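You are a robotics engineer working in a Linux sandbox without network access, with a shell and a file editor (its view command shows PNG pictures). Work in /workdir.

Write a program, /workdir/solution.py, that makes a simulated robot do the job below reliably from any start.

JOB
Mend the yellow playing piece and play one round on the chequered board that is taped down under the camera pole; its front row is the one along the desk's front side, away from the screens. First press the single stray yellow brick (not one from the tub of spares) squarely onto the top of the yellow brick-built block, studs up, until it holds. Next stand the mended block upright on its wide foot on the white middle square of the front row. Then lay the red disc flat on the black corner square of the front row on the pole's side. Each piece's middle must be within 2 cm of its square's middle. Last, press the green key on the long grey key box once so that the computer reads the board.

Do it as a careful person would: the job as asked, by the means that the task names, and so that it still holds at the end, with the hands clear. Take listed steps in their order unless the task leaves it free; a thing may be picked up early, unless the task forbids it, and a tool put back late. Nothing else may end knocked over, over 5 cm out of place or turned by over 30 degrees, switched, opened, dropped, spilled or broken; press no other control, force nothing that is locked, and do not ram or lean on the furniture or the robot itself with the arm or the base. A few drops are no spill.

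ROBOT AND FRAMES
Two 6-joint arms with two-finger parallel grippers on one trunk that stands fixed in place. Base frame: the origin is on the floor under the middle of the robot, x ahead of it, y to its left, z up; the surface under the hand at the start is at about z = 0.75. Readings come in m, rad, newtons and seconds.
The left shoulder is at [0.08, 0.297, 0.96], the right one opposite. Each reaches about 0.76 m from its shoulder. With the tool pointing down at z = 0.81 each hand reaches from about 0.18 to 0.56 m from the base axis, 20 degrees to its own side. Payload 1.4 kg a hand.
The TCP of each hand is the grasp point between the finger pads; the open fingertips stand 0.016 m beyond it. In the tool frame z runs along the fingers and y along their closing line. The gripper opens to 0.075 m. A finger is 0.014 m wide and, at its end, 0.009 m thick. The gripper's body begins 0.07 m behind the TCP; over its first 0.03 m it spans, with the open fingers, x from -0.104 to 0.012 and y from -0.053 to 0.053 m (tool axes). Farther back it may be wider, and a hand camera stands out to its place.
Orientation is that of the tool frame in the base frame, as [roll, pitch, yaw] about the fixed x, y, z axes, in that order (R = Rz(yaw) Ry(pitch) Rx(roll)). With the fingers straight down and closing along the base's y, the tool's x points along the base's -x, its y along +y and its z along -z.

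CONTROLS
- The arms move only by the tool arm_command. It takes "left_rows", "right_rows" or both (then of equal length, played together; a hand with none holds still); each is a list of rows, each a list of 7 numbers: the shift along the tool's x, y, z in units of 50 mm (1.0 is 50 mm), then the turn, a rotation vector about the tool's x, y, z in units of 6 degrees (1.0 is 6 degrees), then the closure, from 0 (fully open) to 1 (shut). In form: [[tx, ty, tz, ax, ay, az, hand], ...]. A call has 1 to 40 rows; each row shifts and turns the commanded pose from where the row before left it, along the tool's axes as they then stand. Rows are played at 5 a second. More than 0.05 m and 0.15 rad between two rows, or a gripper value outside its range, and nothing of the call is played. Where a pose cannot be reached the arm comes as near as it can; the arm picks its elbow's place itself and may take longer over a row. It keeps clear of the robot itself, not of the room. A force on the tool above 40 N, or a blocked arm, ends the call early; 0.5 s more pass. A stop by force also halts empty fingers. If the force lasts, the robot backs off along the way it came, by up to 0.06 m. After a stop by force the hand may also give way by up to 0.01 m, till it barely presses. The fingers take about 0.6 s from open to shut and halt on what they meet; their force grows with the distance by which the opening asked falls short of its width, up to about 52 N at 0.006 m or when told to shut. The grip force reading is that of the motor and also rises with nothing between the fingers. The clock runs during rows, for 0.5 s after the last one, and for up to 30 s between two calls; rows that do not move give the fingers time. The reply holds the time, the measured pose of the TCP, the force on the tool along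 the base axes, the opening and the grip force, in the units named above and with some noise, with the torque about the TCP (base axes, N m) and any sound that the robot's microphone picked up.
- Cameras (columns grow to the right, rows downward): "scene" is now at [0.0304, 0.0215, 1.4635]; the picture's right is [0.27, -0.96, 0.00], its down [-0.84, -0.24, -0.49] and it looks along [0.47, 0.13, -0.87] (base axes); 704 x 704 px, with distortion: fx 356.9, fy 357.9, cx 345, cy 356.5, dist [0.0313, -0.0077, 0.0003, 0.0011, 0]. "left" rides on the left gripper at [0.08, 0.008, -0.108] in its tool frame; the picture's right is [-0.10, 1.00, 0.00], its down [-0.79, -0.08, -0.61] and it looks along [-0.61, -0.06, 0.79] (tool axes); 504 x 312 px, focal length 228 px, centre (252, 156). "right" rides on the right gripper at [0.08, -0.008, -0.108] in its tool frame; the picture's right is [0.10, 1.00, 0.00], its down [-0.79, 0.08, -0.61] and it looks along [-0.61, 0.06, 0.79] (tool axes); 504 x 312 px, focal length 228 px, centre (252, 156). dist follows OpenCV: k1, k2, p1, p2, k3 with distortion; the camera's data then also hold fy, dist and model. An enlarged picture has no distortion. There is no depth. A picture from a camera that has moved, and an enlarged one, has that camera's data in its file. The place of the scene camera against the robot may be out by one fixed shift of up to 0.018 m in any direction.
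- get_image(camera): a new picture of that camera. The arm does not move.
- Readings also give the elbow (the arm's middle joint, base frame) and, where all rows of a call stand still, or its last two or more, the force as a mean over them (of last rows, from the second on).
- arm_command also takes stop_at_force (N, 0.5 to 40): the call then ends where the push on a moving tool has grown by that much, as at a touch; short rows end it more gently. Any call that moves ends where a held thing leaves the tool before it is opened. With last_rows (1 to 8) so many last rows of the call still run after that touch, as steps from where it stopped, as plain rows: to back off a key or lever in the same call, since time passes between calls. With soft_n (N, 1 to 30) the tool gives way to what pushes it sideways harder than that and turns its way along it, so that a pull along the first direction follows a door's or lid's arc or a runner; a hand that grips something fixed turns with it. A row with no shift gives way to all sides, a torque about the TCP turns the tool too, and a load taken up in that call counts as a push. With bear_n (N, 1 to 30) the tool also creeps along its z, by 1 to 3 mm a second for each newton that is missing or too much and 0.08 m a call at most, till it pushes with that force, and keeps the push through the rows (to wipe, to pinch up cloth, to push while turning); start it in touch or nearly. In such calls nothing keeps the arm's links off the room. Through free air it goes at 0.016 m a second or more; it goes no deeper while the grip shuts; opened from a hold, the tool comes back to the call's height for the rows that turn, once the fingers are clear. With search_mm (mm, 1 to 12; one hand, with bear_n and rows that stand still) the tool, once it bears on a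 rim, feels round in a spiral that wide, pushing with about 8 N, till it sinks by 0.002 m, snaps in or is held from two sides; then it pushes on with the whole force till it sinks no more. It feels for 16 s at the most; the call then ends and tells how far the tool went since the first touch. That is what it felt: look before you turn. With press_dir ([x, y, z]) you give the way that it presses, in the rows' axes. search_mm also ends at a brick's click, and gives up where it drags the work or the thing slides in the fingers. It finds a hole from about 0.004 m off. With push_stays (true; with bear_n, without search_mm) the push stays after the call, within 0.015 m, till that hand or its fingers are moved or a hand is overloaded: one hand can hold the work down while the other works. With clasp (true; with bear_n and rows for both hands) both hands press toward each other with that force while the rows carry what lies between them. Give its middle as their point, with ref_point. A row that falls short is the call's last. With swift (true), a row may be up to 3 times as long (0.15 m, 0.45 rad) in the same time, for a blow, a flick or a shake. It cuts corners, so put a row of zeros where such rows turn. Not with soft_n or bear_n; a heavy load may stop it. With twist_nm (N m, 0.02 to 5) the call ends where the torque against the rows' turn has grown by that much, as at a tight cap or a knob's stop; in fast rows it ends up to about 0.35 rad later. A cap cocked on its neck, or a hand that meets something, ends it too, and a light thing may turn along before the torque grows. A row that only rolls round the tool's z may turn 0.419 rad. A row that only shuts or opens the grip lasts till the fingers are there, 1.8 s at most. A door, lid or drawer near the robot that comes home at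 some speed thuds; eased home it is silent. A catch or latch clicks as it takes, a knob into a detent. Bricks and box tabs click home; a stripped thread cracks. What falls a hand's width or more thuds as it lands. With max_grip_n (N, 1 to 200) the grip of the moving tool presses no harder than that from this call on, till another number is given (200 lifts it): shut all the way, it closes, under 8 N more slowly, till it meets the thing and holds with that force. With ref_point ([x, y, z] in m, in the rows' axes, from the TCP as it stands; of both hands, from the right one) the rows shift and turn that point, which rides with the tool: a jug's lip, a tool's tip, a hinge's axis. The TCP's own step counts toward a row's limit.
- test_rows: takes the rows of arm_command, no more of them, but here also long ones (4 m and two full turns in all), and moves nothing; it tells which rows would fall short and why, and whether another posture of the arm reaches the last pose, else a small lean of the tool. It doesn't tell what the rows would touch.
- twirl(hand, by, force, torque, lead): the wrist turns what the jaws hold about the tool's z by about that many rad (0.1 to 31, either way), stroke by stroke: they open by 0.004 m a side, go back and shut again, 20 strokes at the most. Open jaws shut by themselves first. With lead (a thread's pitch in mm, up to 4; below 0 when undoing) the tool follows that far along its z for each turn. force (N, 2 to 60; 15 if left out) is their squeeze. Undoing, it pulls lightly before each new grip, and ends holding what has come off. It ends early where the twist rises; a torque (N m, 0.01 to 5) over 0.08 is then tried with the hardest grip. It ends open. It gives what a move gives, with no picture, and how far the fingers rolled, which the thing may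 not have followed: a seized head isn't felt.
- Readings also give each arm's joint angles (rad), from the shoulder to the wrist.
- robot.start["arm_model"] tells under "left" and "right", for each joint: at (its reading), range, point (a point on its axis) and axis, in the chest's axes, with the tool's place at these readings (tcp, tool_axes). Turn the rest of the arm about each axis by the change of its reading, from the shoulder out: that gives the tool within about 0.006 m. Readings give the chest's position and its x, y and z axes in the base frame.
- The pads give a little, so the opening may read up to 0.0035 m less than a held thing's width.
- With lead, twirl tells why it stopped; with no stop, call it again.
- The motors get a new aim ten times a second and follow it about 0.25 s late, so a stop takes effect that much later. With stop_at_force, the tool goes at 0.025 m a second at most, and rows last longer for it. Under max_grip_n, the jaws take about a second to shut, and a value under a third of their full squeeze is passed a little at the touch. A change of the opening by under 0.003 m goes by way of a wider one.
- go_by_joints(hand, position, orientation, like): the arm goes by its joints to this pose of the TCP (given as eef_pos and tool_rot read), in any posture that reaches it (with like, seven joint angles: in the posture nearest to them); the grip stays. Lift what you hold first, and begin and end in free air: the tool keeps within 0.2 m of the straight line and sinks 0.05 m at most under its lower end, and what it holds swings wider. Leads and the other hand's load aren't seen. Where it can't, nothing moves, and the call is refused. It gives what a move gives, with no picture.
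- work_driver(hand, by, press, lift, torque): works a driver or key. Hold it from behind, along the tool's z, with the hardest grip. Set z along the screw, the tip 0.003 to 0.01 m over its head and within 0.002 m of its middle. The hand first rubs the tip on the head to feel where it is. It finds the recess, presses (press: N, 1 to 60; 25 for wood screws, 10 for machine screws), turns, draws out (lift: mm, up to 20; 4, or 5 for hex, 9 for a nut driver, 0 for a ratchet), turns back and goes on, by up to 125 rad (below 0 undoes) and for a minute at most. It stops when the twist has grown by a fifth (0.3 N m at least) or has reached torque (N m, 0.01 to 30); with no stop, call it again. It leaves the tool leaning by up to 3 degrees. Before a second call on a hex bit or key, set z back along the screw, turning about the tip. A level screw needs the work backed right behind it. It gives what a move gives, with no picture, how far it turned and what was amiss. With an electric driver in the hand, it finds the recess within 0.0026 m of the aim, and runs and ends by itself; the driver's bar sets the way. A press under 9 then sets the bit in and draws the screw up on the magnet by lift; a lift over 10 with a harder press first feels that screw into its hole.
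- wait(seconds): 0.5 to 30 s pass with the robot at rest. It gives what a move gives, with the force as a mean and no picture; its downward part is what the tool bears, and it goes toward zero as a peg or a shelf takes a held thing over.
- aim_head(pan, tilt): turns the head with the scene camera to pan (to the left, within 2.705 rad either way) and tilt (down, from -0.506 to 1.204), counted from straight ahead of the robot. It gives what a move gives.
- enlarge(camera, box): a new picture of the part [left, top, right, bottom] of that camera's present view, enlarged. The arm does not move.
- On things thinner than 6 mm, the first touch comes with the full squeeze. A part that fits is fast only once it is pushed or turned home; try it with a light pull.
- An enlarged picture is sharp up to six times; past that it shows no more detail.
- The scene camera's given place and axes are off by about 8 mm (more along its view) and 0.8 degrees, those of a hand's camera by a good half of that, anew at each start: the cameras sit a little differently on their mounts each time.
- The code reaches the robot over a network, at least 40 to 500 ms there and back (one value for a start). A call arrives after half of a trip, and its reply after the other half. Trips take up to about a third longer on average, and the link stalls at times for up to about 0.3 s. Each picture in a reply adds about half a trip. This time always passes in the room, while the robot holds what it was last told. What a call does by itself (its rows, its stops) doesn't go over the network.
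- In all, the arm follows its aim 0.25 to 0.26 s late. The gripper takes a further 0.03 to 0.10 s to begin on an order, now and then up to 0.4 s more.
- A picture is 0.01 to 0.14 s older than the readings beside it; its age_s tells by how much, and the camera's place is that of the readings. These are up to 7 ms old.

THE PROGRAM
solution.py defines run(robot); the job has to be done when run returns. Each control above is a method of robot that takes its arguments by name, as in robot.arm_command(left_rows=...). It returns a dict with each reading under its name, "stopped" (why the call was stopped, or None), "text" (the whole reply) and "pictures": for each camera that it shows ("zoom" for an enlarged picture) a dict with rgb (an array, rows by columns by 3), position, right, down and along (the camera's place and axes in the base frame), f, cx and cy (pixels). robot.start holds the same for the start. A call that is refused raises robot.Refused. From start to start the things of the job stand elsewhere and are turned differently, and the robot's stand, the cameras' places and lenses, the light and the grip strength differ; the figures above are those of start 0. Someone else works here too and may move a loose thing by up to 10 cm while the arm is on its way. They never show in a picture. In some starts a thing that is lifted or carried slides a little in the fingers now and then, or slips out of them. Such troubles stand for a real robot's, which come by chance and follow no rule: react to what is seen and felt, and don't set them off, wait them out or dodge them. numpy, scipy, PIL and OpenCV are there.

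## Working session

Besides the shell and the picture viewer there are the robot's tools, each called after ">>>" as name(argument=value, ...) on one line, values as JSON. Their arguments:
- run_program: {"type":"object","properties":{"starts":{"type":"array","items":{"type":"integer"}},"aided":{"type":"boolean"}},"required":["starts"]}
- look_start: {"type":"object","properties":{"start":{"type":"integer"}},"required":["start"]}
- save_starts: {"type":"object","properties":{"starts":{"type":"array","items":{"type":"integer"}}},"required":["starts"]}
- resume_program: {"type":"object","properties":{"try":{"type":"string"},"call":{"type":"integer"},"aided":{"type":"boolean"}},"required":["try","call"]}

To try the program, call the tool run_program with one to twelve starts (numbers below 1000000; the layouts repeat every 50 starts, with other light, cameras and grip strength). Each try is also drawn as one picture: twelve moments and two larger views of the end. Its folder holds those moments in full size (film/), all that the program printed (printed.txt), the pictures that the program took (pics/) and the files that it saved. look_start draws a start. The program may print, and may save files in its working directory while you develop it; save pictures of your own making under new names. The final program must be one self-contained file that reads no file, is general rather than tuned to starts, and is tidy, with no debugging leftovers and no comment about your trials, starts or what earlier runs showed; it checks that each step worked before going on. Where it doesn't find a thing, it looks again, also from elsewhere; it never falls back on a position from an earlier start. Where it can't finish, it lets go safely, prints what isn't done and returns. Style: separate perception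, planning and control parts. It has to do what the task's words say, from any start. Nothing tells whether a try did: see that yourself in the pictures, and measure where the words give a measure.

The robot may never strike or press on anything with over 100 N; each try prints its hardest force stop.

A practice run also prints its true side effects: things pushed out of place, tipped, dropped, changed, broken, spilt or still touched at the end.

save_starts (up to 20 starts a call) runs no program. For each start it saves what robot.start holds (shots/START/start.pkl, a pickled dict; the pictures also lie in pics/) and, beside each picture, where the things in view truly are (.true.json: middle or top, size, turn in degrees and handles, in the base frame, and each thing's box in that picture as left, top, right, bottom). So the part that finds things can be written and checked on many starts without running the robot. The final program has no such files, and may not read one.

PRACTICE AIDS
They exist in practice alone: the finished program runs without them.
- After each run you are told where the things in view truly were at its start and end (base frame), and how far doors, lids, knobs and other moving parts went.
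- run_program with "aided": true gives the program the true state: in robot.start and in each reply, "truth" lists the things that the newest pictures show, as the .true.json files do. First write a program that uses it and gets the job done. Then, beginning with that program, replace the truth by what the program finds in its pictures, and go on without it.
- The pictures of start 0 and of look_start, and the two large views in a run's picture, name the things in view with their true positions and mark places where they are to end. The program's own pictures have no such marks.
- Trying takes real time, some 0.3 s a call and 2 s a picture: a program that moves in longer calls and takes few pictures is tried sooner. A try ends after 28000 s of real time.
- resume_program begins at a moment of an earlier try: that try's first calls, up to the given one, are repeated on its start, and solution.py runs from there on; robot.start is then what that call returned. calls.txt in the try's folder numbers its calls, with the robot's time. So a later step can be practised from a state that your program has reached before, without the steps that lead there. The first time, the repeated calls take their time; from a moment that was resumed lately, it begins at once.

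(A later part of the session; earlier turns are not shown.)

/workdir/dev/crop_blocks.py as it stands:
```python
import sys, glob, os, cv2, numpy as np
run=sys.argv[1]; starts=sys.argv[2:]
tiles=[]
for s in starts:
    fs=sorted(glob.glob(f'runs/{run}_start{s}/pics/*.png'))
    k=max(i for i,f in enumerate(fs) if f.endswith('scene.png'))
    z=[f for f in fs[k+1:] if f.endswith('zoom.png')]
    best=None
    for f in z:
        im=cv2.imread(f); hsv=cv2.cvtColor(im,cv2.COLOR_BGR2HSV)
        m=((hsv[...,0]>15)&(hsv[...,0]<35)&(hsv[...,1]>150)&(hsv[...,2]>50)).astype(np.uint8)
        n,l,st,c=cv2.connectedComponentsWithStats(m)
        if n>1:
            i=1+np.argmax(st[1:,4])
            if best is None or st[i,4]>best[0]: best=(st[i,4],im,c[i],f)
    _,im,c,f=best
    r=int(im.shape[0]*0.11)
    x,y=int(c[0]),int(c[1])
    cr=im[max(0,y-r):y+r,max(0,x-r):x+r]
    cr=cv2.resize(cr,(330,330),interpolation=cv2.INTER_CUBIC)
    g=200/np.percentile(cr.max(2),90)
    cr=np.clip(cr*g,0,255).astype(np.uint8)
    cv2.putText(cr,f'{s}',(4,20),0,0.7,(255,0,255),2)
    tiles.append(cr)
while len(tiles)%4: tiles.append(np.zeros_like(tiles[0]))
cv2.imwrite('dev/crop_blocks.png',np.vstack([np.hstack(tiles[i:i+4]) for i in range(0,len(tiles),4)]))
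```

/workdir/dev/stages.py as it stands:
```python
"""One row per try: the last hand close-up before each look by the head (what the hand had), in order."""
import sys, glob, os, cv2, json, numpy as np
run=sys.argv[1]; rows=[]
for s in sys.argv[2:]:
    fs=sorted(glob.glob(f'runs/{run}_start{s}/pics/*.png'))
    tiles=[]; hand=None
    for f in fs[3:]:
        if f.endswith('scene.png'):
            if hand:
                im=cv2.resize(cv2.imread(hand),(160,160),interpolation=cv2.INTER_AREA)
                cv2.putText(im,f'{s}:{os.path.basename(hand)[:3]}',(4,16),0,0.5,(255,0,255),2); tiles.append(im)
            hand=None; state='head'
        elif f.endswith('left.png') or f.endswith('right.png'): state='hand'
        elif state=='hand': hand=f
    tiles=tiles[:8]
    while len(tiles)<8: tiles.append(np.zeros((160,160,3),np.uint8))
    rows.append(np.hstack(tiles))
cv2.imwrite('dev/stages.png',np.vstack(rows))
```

```bash
cd /workdir; cat src/f_plan.py; python3 dev/crop_blocks.py 070 282 283 284 285 287 288 289 290 291 293 294 295; python3 dev/stages.py 070 284 294; python3 - <<'EOF'
import cv2, numpy as np
a=cv2.imread('/workdir/dev/crop_blocks.png'); b=cv2.imread('/workdir/dev/stages.png')
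b=np.pad(b,((0,0),(0,a.shape[1]-b.shape[1]),(0,0)))
cv2.imwrite('/workdir/dev/both.png',np.vstack([a,b]))
EOF
```

```text
FINGERTIP, FINGER_WIDTH = 16 * MM, 14 * MM     # the tip lies so far beyond the TCP
HOUSING_RADIUS = 56 * MM                       # of the motors at the wrist, with a margin
FINGER_PLAY = 7 * MM                           # left open on each side of a piece
TIP_HEIGHTS = {BRICK: 4.5 * MM, BLOCK: 15 * MM, MENDED: 19 * MM, DISC: 0.0}
LEANS = np.arange(-10, 56, 5) * DEG
ROUGH_LEANS, ROUGH_SKEWS = np.arange(-30, 56, 10) * DEG, steps_within(14 * DEG, 14 * DEG)
AMPLE_SLACK, AMPLE_ROOM = 0.35, 14 * MM
EASY_SPOT = (0.32, 0.1)
FAIR_MERIT = 0.8                               # of a transfer that needs no piece to be moved aside first
RIGHTING_TURN = 75 * DEG                       # as far as the gripper can tip a piece; it falls the rest of the way
PLACING_TOLERANCES = {MENDED: 12 * MM, DISC: 14 * MM}
BRICK_SEAT = shift(Z * BLOCK.height)

Obstacle = namedtuple("Obstacle", "pose size")
Grasp = namedtuple("Grasp", "hold axis width cost")          # hold: the piece's pose in the tool frame
Transfer = namedtuple("Transfer", "merit piece side grasp goal")

ROBOT_FOOT = Obstacle(shift([0, 0, 0.75]), np.array([0.33, 1.0, 0.28]))      # the arms keep out of this box


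def raised(tool, height):
    """A tool pose moved up. At the robot's foot, which overhangs the desk, it backs out along the fingers."""
    backs_out = tool[0, 3] < BLIND_STRIP + 10 * MM and tool[0, 2] < 0
    return shift(height * (tool[:3, 2] / tool[2, 2] if backs_out else Z)) @ tool


def gripper_points(opening):
    """Points on the outside of the fingers, the gripper's body and the hand camera, and on its line of sight."""
    edges = [((5, 0, 15), (8, 0, -50)), ((7, 9, 12), (8, 24, -50)),
             ((-5, 0, 15), (-96, 0, -48)), ((-7, 9, 12), (-96, 20, -48))]
    finger = np.concatenate([np.linspace(*edge, 8) for edge in edges]) * MM + Y * opening / 2
    body = list(itertools.product(np.linspace(-104, 12, 6), np.linspace(-53, 53, 5), (-65, -100)))
    camera = CORNERS * [20, 28, 12] @ rotation(-Y * 38 * DEG).T + [87, 0, -117]
    sight = np.linspace([25, 0, -34], [80, 0, -108], 6)
    return np.r_[finger, finger * [1, -1, 1], np.r_[body, camera, sight] * MM]


def piece_obstacles(piece, pose):
    boxes = piece.boxes or [(piece.middle, np.r_[2 * DISC_RADIUS, 2 * DISC_RADIUS, DISC_HEIGHT])]
    return [Obstacle(pose @ shift(middle + Z * MM), size + Z * 2 * MM) for middle, size in boxes]


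def board_obstacles(board, pole):
    """The pole with its flange, and the screens behind the board."""
    return [Obstacle(board @ shift(pole), np.array([0.022, 0.022, 1.0])),
            Obstacle(board @ shift(pole), np.array([0.045, 0.045, 0.05])),
            Obstacle(board @ shift([0.21, 0, 0]), np.array([0.2, 0.8, 1.0]))]


def key_box_obstacle(keys):
    return Obstacle(keys @ shift([0.076, 0, -0.02]), np.array([0.2, 0.08, 0.04]))


def clearance(chain, tools, points, obstacles):
    """For each tool pose, the least distance of the tool's points and the wrist from the obstacles,
    and of the points behind the fingers from the desk."""
    placed = np.concatenate([apply(tools, points), chain.housings(tools)], -2)
    radii = np.r_[np.zeros(len(points)), HOUSING_RADIUS, HOUSING_RADIUS]
    room = placed[..., np.flatnonzero(points[:, 2] < -45 * MM), 2].min(-1) - DESK_LEVEL
    for pose, size in obstacles:
        beyond = abs(apply(inverse(pose), placed)) - size / 2
        distance = np.linalg.norm(np.maximum(beyond, 0), axis=-1) + np.minimum(beyond.max(-1), 0)
        room = np.minimum(room, (distance - radii).min(-1))
    return room


def comfort(chain, tools, opening, obstacles):
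    """1 or more where the joints and the gripper have ample room, below 0 where they have none."""
    values = chain.slack(tools) / AMPLE_SLACK
    near = values > 0
    if near.any():
        room = clearance(chain, tools[near], gripper_points(opening), obstacles)
        values[near] = np.minimum(values[near], room / AMPLE_ROOM)
    return values


def grasps_of(piece, pose, rough):
    """The ways of pinching a resting piece, the tool leaning about its closing line.

    Rough ones lean far back or are a little askew, which is good enough for moving it aside.
    A brick that is to be pressed home is held so high that no corner of a fingertip can land on the block.
    """
    tips = piece.bottom(pose) + (TIP_HEIGHTS[piece] if is_upright(pose) else 2 * MM)
    pinch = apply(pose, Z * max(piece.height / 2, piece.height - BRICK_SIZE[2]))
    contact = FINGERTIP - np.clip(piece.top(pose) - tips, 12 * MM, 20 * MM) / 2
    corner = FINGER_WIDTH / 2 if piece is BRICK and not rough else 3 * MM
    leans, skews = ROUGH_LEANS if rough else LEANS, ROUGH_SKEWS if rough and piece is not DISC else [0]
    for (axis, width), flip, lean, skew in itertools.product(piece.widths, (-1, 1), leans, skews):
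        line = pose[:3, :3] @ axis
        if abs(line[2]) < 0.35:
            tool = tool_pose(pinch, heading(line) + flip * np.pi / 2 + skew, lean) @ shift(-Z * contact)
            tool[2, 3] = tips + FINGERTIP * np.cos(lean) + corner * abs(np.sin(lean))
            yield Grasp(inverse(tool) @ pose, axis, width, 0.2 * abs(lean) + abs(skew))


def plan_transfer(chains, piece, pose, grasps, goals, costs, obstacles, goal_obstacles, tried):
    """The arm, the grasp and the goal with which a piece is moved most comfortably, or None.

    Of two that are about as good, it is the one less like the transfers that were tried before.
    """
    transfers = []
    for grasp in grasps:
        opening, to_tool = grasp.width + 2 * FINGER_PLAY, inverse(grasp.hold)
        for side, chain in chains.items():
            pick = comfort(chain, (pose @ to_tool)[None], opening, obstacles)[0]
            if pick > 0:
                place = comfort(chain, goals @ to_tool, opening - 4 * MM, goal_obstacles)
                merits = np.minimum(np.minimum(pick, place), 1) + 0.1 * (np.tanh(pick) + np.tanh(place))
                repeats = sum(old.side == side and old.grasp.hold[1, :3] @ grasp.hold[1, :3] > 0.8 for old in tried)
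                merits = np.where(place > 0, merits - costs - grasp.cost - 0.1 * min(repeats, 3), -np.inf)
                if place.max() > 0:
                    transfers.append(Transfer(merits.max(), piece, side, grasp, goals[merits.argmax()]))
    return max(transfers, key=lambda transfer: transfer.merit, default=None)


def goals_on_block(block):
    """The brick's two poses on top of the block."""
    return np.array([block @ BRICK_SEAT @ turn(Z * yaw) for yaw in (0, np.pi)]), 0.0


def goals_on_square(square, offsets):
    """Poses near a square's middle, and costs that grow with the distance from the first offset."""
    options = list(itertools.product(offsets, np.arange(0, 360, 15) * DEG))
    goals = np.array([square @ shift(offset) @ turn(Z * yaw) for offset, yaw in options])
    return goals, np.array([np.linalg.norm(offset - offsets[0]) / (80 * MM) for offset, _ in options])


def righted(pose):
    """A piece's attitude after it has been tipped towards upright."""
    axis = unit(np.cross(pose[:3, 2], Z)) if pose[2, 2] > -0.9 else pose[:3, 0]
    return turn(axis * RIGHTING_TURN) @ frame(pose[:3, :3])


def goals_on_desk(piece, attitude, spots):
    """Poses on free spots, and costs that favour the spots easiest to work at."""
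    options = list(itertools.product(spots, np.arange(0, 360, 30) * DEG))
    goals = np.array([piece.resting(turn(Z * yaw) @ attitude, spot) for spot, yaw in options])
    return goals, np.array([3 * level_distance(spot, EASY_SPOT) for spot, _ in options])


class Layout:
    """Where the things on the desk are, and the transfers that can be planned among them."""

    def __init__(self, chains):
        self.chains = chains
        self.board = self.pole = self.keys = None
        self.pieces, self.tried = {}, defaultdict(list)

    def after(self, transfer):
        """The layout that a transfer would leave."""
        layout = copy.copy(self)
        layout.pieces = {**self.pieces, transfer.piece: transfer.goal}
        return layout

    def displace(self, step):
        self.board, self.keys = step @ self.board, step @ self.keys
        self.pieces = {piece: step @ pose for piece, pose in self.pieces.items()}

    def obstacles(self, *left_out):
        fixed = [] if self.pole is None else board_obstacles(self.board, self.pole)
        if self.keys is not None and KEYS not in left_out:
            fixed.append(key_box_obstacle(self.keys))
        loose = [box for piece, pose in self.pieces.items() if piece not in left_out
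                 for box in piece_obstacles(piece, pose)]
        return [ROBOT_FOOT, *fixed, *loose]

    def looks_of(self, piece):
        """A piece as a camera sees it, together with one of the same colour that lies close by."""
        for other, pose in self.pieces.items():
            offset = inverse(self.pieces[piece]) @ pose
            if other is not piece and other.colour == piece.colour and np.linalg.norm(offset[:3, 3]) < 50 * MM:
                return piece.beside(other, offset)
        return piece

    def square(self, piece):
        """The middle of the square in the front row on which a piece belongs."""
        column = np.sign(self.pole[1]) if piece is DISC else 0
        return self.board @ shift([-SQUARE[0], column * SQUARE[1], 0])

    def is_placed(self, piece):
        pose = self.pieces.get(piece)
        return (pose is not None and is_upright(pose) and
                level_distance(pose[:3, 3], self.square(piece)[:3, 3]) < PLACING_TOLERANCES[piece])

    def free_spots(self, piece):
        """Spots in front of the board that are well away from the other pieces."""
        spots = apply(self.board, list(itertools.product(np.linspace(-0.32, -0.2, 5), np.arange(-0.3, 0.16, 0.05),
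                                                         [DESK_LEVEL - BOARD_LEVEL])))
        others = [pose[:3, 3] for other, pose in self.pieces.items() if other is not piece]
        return [spot for spot in spots if all(level_distance(spot, other) > 0.1 for other in others)]

    def level_pose(self, piece):
        """The pose of a piece without the slant that the edge of the mat may give it."""
        pose = self.pieces[piece]
        return turned_about(pose, -piece.slant(pose), apply(pose, piece.middle))

    def must_be_moved(self, piece, is_pressed_on):
        """Whether a piece has fallen over or lies on another, or may lack the level ground to be pressed on."""
        pose = self.pieces[piece]
        is_unsteady = is_pressed_on and gap_to_mat(apply(pose, piece.corners), self.board) < 2 * MM
        return not is_upright(pose) or piece.bottom(pose) > DESK_LEVEL + 10 * MM or is_unsteady

    def transfer(self, piece, goals, costs, *landing_on, rough=False):
        pose = self.level_pose(piece)
        return plan_transfer(self.chains, piece, pose, grasps_of(piece, pose, rough), goals, costs,
                             self.obstacles(piece), self.obstacles(piece, *landing_on), self.tried[piece])

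    def to_goal(self, piece):
        """The transfer of a piece to where it belongs: the brick on the block, the others on their squares."""
        if piece is BRICK and MENDED in self.pieces:
            return self.off_the_stack()
        if piece is BRICK:
            return self.transfer(BRICK, *goals_on_block(self.pieces[BLOCK]), BLOCK)
        apart = np.sign(self.pole[1]) * Y * (1 if piece is DISC else -1)
        offsets = np.array([3 * apart, 3 * apart - 6 * X, 6 * apart]) * MM
        return self.transfer(piece, *goals_on_square(self.square(piece), offsets))

    def off_the_stack(self):
        """The transfer to a free spot of a brick that is on the block already but may be loose."""
        brick = self.pieces[MENDED] @ BRICK_SEAT
        goals, costs = goals_on_desk(BRICK, frame(brick[:3, :3]), self.free_spots(BRICK))
        return plan_transfer(self.chains, BRICK, brick, grasps_of(BRICK, brick, False), goals, costs / 10,
                             self.obstacles(MENDED), self.obstacles(), self.tried[BRICK])

    def to_free_spot(self, piece):
        """The transfer that moves a piece aside. One that has fallen over is tipped up on the way if it can be."""
        pose, spots = self.level_pose(piece), self.free_spots(piece)
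        attitudes = [frame(pose[:3, :3])] if is_upright(pose) else [righted(pose), frame(pose[:3, :3])]
        transfers = (self.transfer(piece, *goals_on_desk(piece, attitude, spots), rough=True) for attitude in attitudes)
        return next(filter(None, transfers), None)

    def next_transfer(self, piece):
        """The transfer of a piece to its goal or one that has to prepare for it, and whether it is the former."""
        involved = [other for other in (BRICK, BLOCK, MENDED) if other in self.pieces] if piece is BRICK else [piece]
        for other in involved:
            if self.must_be_moved(other, is_pressed_on=other is not piece):
                return self.to_free_spot(other), False
        merit = lambda transfer: -1 if transfer is None else min(transfer.merit, 1)
        direct = self.to_goal(piece)
        if merit(direct) < FAIR_MERIT:
            moves = [move for move in map(self.to_free_spot, involved) if move is not None]
            prospects = [merit(self.after(move).to_goal(piece)) + 0.1 * merit(move) for move in moves]
            if moves and (direct is None or max(prospects) > merit(direct) + 0.3):
                return moves[np.argmax(prospects)], False
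        return direct, True


def plan_key_press(chains, cap, obstacles):
    """The arm and the tool pose that put the shut fingertips on a key's cap."""
    options = list(itertools.product(np.arange(0, 360, 10) * DEG, LEANS[LEANS >= 0]))
    tools = np.array([tool_pose(cap, yaw, lean) @ shift([-3 * MM * bool(lean), 0, -FINGERTIP])
                      for yaw, lean in options])
    plans = []
    for side, chain in chains.items():
        values = comfort(chain, tools, 0, obstacles)
        merits = np.minimum(values, 1) + 0.1 * np.tanh(values) - 0.2 * np.array(options)[:, 1]
        merits -= 0.05 * abs(chain.solve(tools)[:, -1])
        plans.append((merits.max(), side, tools[merits.argmax()]))
    return max(plans, key=lambda plan: plan[0])


def straight_way(start, goal, step):
    """Poses on the line to a goal, a row apart."""
    way = difference(goal, start)
    count = int(np.ceil(max(np.linalg.norm(way[:3]) / step, np.linalg.norm(way[3:]) / 0.1, 1)))
    return [displaced(start, way * (i + 1) / count) for i in range(count)]


def plan_route(chain, start, goal, points, obstacles):
    """Waypoints to a goal. They follow the joints, raised or drawn in as far as the obstacles ask."""
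    shares = np.linspace(0, 1, int(abs(chain.solve(goal) - chain.solve(start)).max() / 0.06) + 3)
    direct = np.array([chain.forward(chain.solve(start) * (1 - s) + chain.solve(goal) * s)[0] for s in shares])
    direct[[0, -1]] = start, goal
    inward = unit((chain.turret - direct[:, :3, 3]) * [1, 1, 0]) * np.sqrt(np.sin(np.pi * shares).clip(0))[:, None]
    routes = []
    for lift, pull in sorted(itertools.product((0, 0.02, 0.05, 0.08), (0, 0.04, 0.08)), key=sum):
        route = direct.copy()
        heights = np.maximum([start[2, 3], goal[2, 3]], min(start[2, 3], goal[2, 3]) + lift)
        route[:, 2, 3] = np.interp(shares, [0, 1], heights)
        route[:, :3, 3] += inward * pull
        routes.append(route)
    room = lambda poses: np.array([clearance(chain, poses, points, obstacles).min(), 0.1 * chain.slack(poses).min()])
    wanted = np.minimum([25 * MM, 3 * MM], room(direct[[0, -1]]) - 2 * MM)
    return [*max([*routes, direct], key=lambda route: np.minimum(room(route), wanted).sum()), goal]
```

View /workdir/dev/both.png

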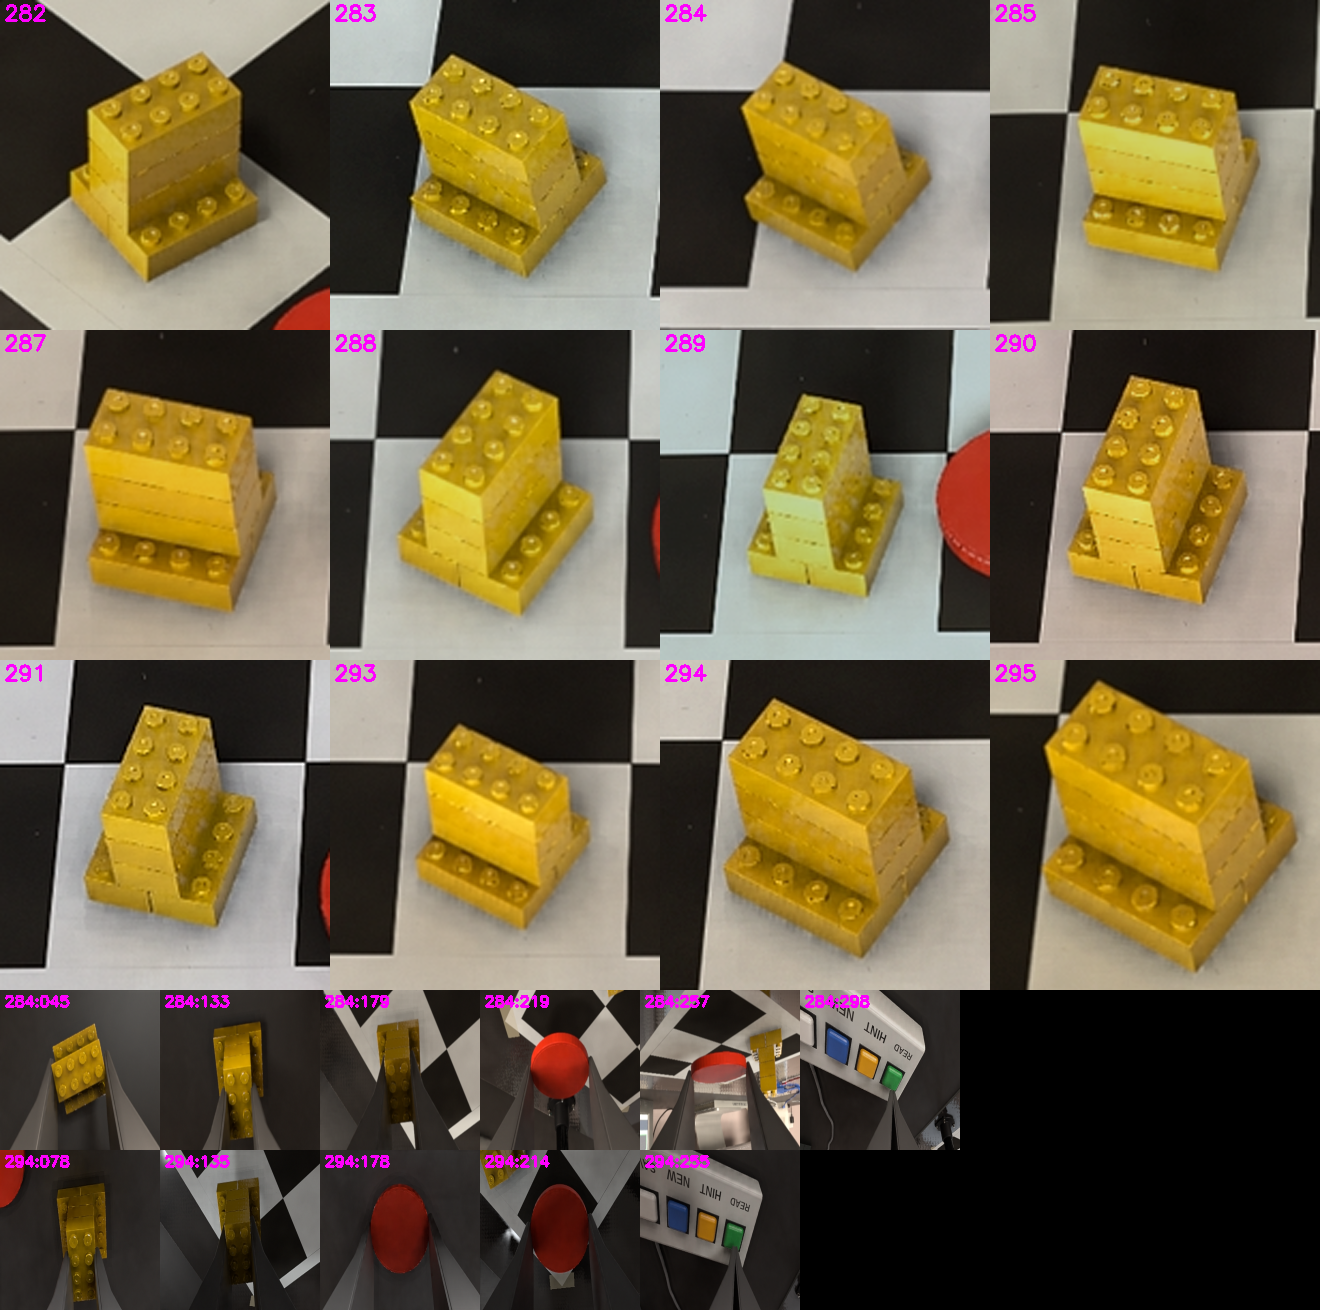

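>>> run_program(starts=[296,298], aided=false)

```text
start 296: the program ran to its end; ended at 324 s after 202 calls; force stops 0; side effects: none; picture: runs/071_start296/film.png
truly, at the start (base frame, m): middle brick middle [0.303, 0.065, 0.774], turned 63.0 degrees; block middle [0.31, 0.061, 0.755], turned 63.0 degrees; front centre square top [0.529, 0.113, 0.753], turned -90.0 degrees; disc middle [0.373, -0.172, 0.753], turned -29.0 degrees; front right square top [0.529, 0.055, 0.753], turned -90.0 degrees; read key middle [0.549, -0.194, 0.782], slid to -0.0 (shut 0.0, open 0.002); lower brick middle [0.303, 0.065, 0.764], turned 63.0 degrees; foot brick middle [0.296, 0.069, 0.755], turned 63.0 degrees; top brick middle [0.32, 0.18, 0.755], turned -90.0 degrees; hint key middle [0.549, -0.228, 0.781], slid to -0.0 (shut 0.0, open 0.002); new key middle [0.549, -0.262, 0.781], slid to -0.0 (shut 0.0, open 0.002); key box middle [0.545, -0.27, 0.765], turned -90.0 degrees; save key middle [0.549, -0.296, 0.781], slid to -0.0 (shut 0.0, open 0.002); level dial middle [0.547, -0.34, 0.788], turned to 0.0 degrees (shut 0.0, open 70.0); camera shutter middle [0.573, 0.091, 1.225], slid to 0.022 (shut 0.0, open 0.022); camera lead middle [0.709, -0.176, 1.079]
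truly, at the end (base frame, m): middle brick middle [0.53, 0.115, 0.777], turned 165.0 degrees; block middle [0.532, 0.123, 0.758], turned 165.0 degrees; front centre square top [0.529, 0.113, 0.753], turned -90.0 degrees; disc middle [0.532, 0.053, 0.756], turned 65.0 degrees; front right square top [0.529, 0.055, 0.753], turned -90.0 degrees; read key middle [0.549, -0.194, 0.782], slid to -0.0 (shut 0.0, open 0.002); level dial middle [0.547, -0.34, 0.788], turned to 0.0 degrees (shut 0.0, open 70.0); save key middle [0.549, -0.296, 0.781], slid to -0.0 (shut 0.0, open 0.002); new key middle [0.549, -0.262, 0.781], slid to -0.0 (shut 0.0, open 0.002); key box middle [0.545, -0.27, 0.765], turned -90.0 degrees; white wire middle [0.55, 0.45, 0.754]; hint key middle [0.549, -0.228, 0.781], slid to -0.0 (shut 0.0, open 0.002); piece tray middle [0.575, -0.485, 0.761], turned -90.0 degrees; red wire middle [0.589, 0.468, 0.754]; top brick middle [0.53, 0.115, 0.787], turned -15.0 degrees; lower brick middle [0.53, 0.115, 0.768], turned 165.0 degrees
truly, parts that move: read key slides from 0 (shut) to 2 (open) mm: -0 at the start, -0 to 1.5 on the way, -0 at the end; hint key slides from 0 (shut) to 2 (open) mm: -0 at the start, -0 to -0 on the way, -0 at the end; new key slides from 0 (shut) to 2 (open) mm: -0 at the start, -0 to -0 on the way, -0 at the end; save key slides from 0 (shut) to 2 (open) mm: -0 at the start, -0 to -0 on the way, -0 at the end; level dial turns from 0 (shut) to 70 (open) degrees: 0 at the start, 0 to 0 on the way, 0 at the end; camera shutter slides from 0 (shut) to 22 (open) mm: 22 at the start, 22 to 22 on the way, 22 at the end
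All steps are done.

start 298: the program ran to its end; ended at 695 s after 387 calls; force stops 0; side effects: none; picture: runs/071_start298/film.png
truly, at the start (base frame, m): middle brick middle [0.284, 0.084, 0.774], turned -151.0 degrees; block middle [0.28, 0.091, 0.755], turned -151.0 degrees; front centre square top [0.579, 0.163, 0.753], turned -90.0 degrees; disc middle [0.364, 0.045, 0.753], turned -111.0 degrees; front right square top [0.579, 0.105, 0.753], turned -90.0 degrees; read key middle [0.599, -0.144, 0.782], slid to -0.0 (shut 0.0, open 0.002); top brick middle [0.37, 0.23, 0.755], turned -90.0 degrees; lower brick middle [0.284, 0.084, 0.764], turned -151.0 degrees; foot brick middle [0.288, 0.077, 0.755], turned -151.0 degrees; hint key middle [0.599, -0.178, 0.781], slid to -0.0 (shut 0.0, open 0.002); camera shutter middle [0.623, 0.141, 1.225], slid to 0.022 (shut 0.0, open 0.022); new key middle [0.599, -0.212, 0.781], slid to -0.0 (shut 0.0, open 0.002); key box middle [0.595, -0.22, 0.765], turned -90.0 degrees; white wire middle [0.6, 0.5, 0.754]; save key middle [0.599, -0.246, 0.781], slid to -0.0 (shut 0.0, open 0.002)
truly, at the end (base frame, m): middle brick middle [0.58, 0.165, 0.777], turned -105.0 degrees; block middle [0.573, 0.167, 0.758], turned -105.0 degrees; front centre square top [0.579, 0.163, 0.753], turned -90.0 degrees; disc middle [0.579, 0.099, 0.756], turned -95.0 degrees; front right square top [0.579, 0.105, 0.753], turned -90.0 degrees; read key middle [0.599, -0.144, 0.782], slid to -0.0 (shut 0.0, open 0.002); level dial middle [0.597, -0.29, 0.788], turned to 0.0 degrees (shut 0.0, open 70.0); save key middle [0.599, -0.246, 0.781], slid to -0.0 (shut 0.0, open 0.002); new key middle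 [0.599, -0.212, 0.781], slid to -0.0 (shut 0.0, open 0.002); white wire middle [0.6, 0.5, 0.754]; key box middle [0.595, -0.22, 0.765], turned -90.0 degrees; top brick middle [0.58, 0.165, 0.787], turned 75.0 degrees; piece tray middle [0.625, -0.435, 0.761], turned -90.0 degrees; lower brick middle [0.58, 0.165, 0.768], turned -105.0 degrees; hint key middle [0.599, -0.178, 0.781], slid to -0.0 (shut 0.0, open 0.002); foot brick middle [0.588, 0.163, 0.758], turned -105.0 degrees
truly, parts that move: read key slides from 0 (shut) to 2 (open) mm: -0 at the start, -0 to 1.5 on the way, -0 at the end; hint key slides from 0 (shut) to 2 (open) mm: -0 at the start, -0 to -0 on the way, -0 at the end; camera shutter slides from 0 (shut) to 22 (open) mm: 22 at the start, 22 to 22 on the way, 22 at the end; new key slides from 0 (shut) to 2 (open) mm: -0 at the start, -0 to -0 on the way, -0 at the end; save key slides from 0 (shut) to 2 (open) mm: -0 at the start, -0 to -0 on the way, -0 at the end; level dial turns from 0 (shut) to 70 (open) degrees: 0 at the start, 0 to 0 on the way, 0 at the end; upright monitor power key slides from 0 (shut) to 2 (open) mm: -0 at the start, -0 to -0 on the way, -0 at the end; brighter key slides from 0 (shut) to 2 (open) mm: -0 at the start, -0 to -0 on the way, -0 at the end
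Setback: the brick does not hold
Setback: stopped in row 22 (left hand): the held thing left the tool; the commanded pose is now the measured one
Setback: stopped in row 10 (left hand): the held thing left the tool; the commanded pose is now the measured one
All steps are done.
```

```bash
cd /workdir; python3 dev/crop_blocks.py 071 296 298; python3 dev/stages.py 071 298; python3 - <<'EOF'
import cv2, numpy as np
a=cv2.imread('/workdir/dev/crop_blocks.png'); b=cv2.imread('/workdir/dev/stages.png')
b=np.pad(b,((0,0),(0,a.shape[1]-b.shape[1]),(0,0)))
cv2.imwrite('/workdir/dev/both.png',np.vstack([a,b]))
EOF
grep -H Setback runs/06[789]_start*/printed.txt runs/07[01]_start*/printed.txt | cut -c1-110; md5sum solution.py runs/071_start298/solution.py runs/067_start200/solution.py
```

```text
runs/067_start224/printed.txt:Setback: the brick does not hold
runs/067_start227/printed.txt:Setback: stopped in row 10 (left hand): the held thing left the tool; the comman
runs/067_start247/printed.txt:Setback: stopped in row 6 (left hand): the held thing left the tool; the command
runs/068_start251/printed.txt:Setback: stopped in row 19 (left hand): the held thing left the tool; the comman
runs/068_start256/printed.txt:Setback: stopped in row 6 (right hand): the held thing left the tool; the comman
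runs/068_start257/printed.txt:Setback: stopped in row 6 (right hand): the held thing left the tool; the comman
runs/069_start275/printed.txt:Setback: stopped in row 16 (right hand): the held thing left the tool; the comma
runs/070_start284/printed.txt:Setback: stopped in row 5 (left hand): the held thing left the tool; the command
runs/070_start294/printed.txt:Setback: stopped in row 16 (left hand): the held thing left the tool; the comman
runs/071_start298/printed.txt:Setback: the brick does not hold
runs/071_start298/printed.txt:Setback: stopped in row 22 (left hand): the held thing left the tool; the comman
runs/071_start298/printed.txt:Setback: stopped in row 10 (left hand): the held thing left the tool; the comman
28b1b23e98de49cc05c15703b9754430  solution.py
28b1b23e98de49cc05c15703b9754430  runs/071_start298/solution.py
28b1b23e98de49cc05c15703b9754430  runs/067_start200/solution.py
```

View /workdir/dev/both.png

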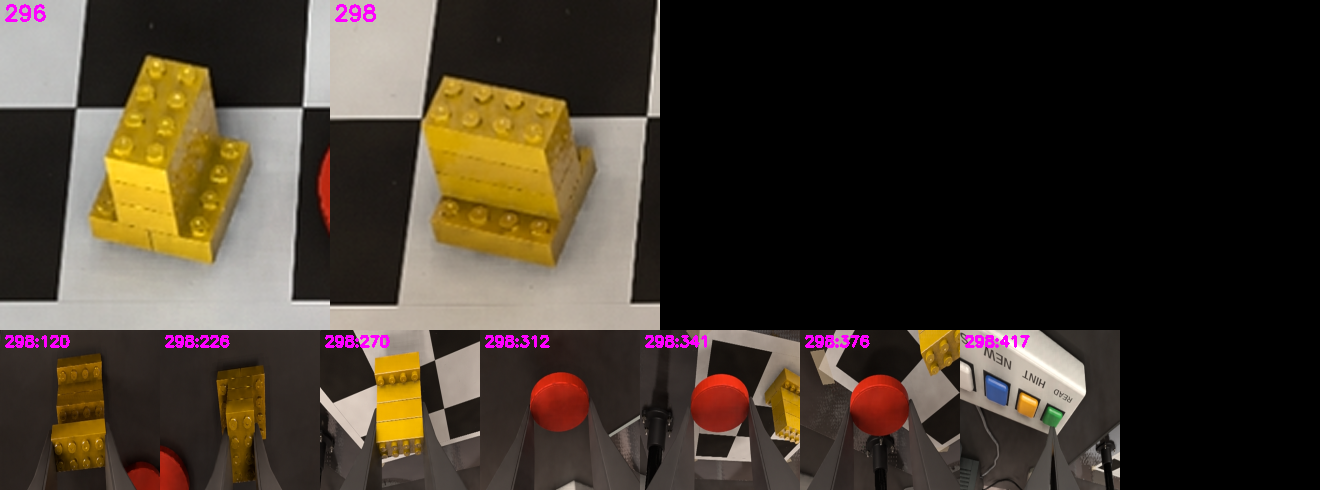

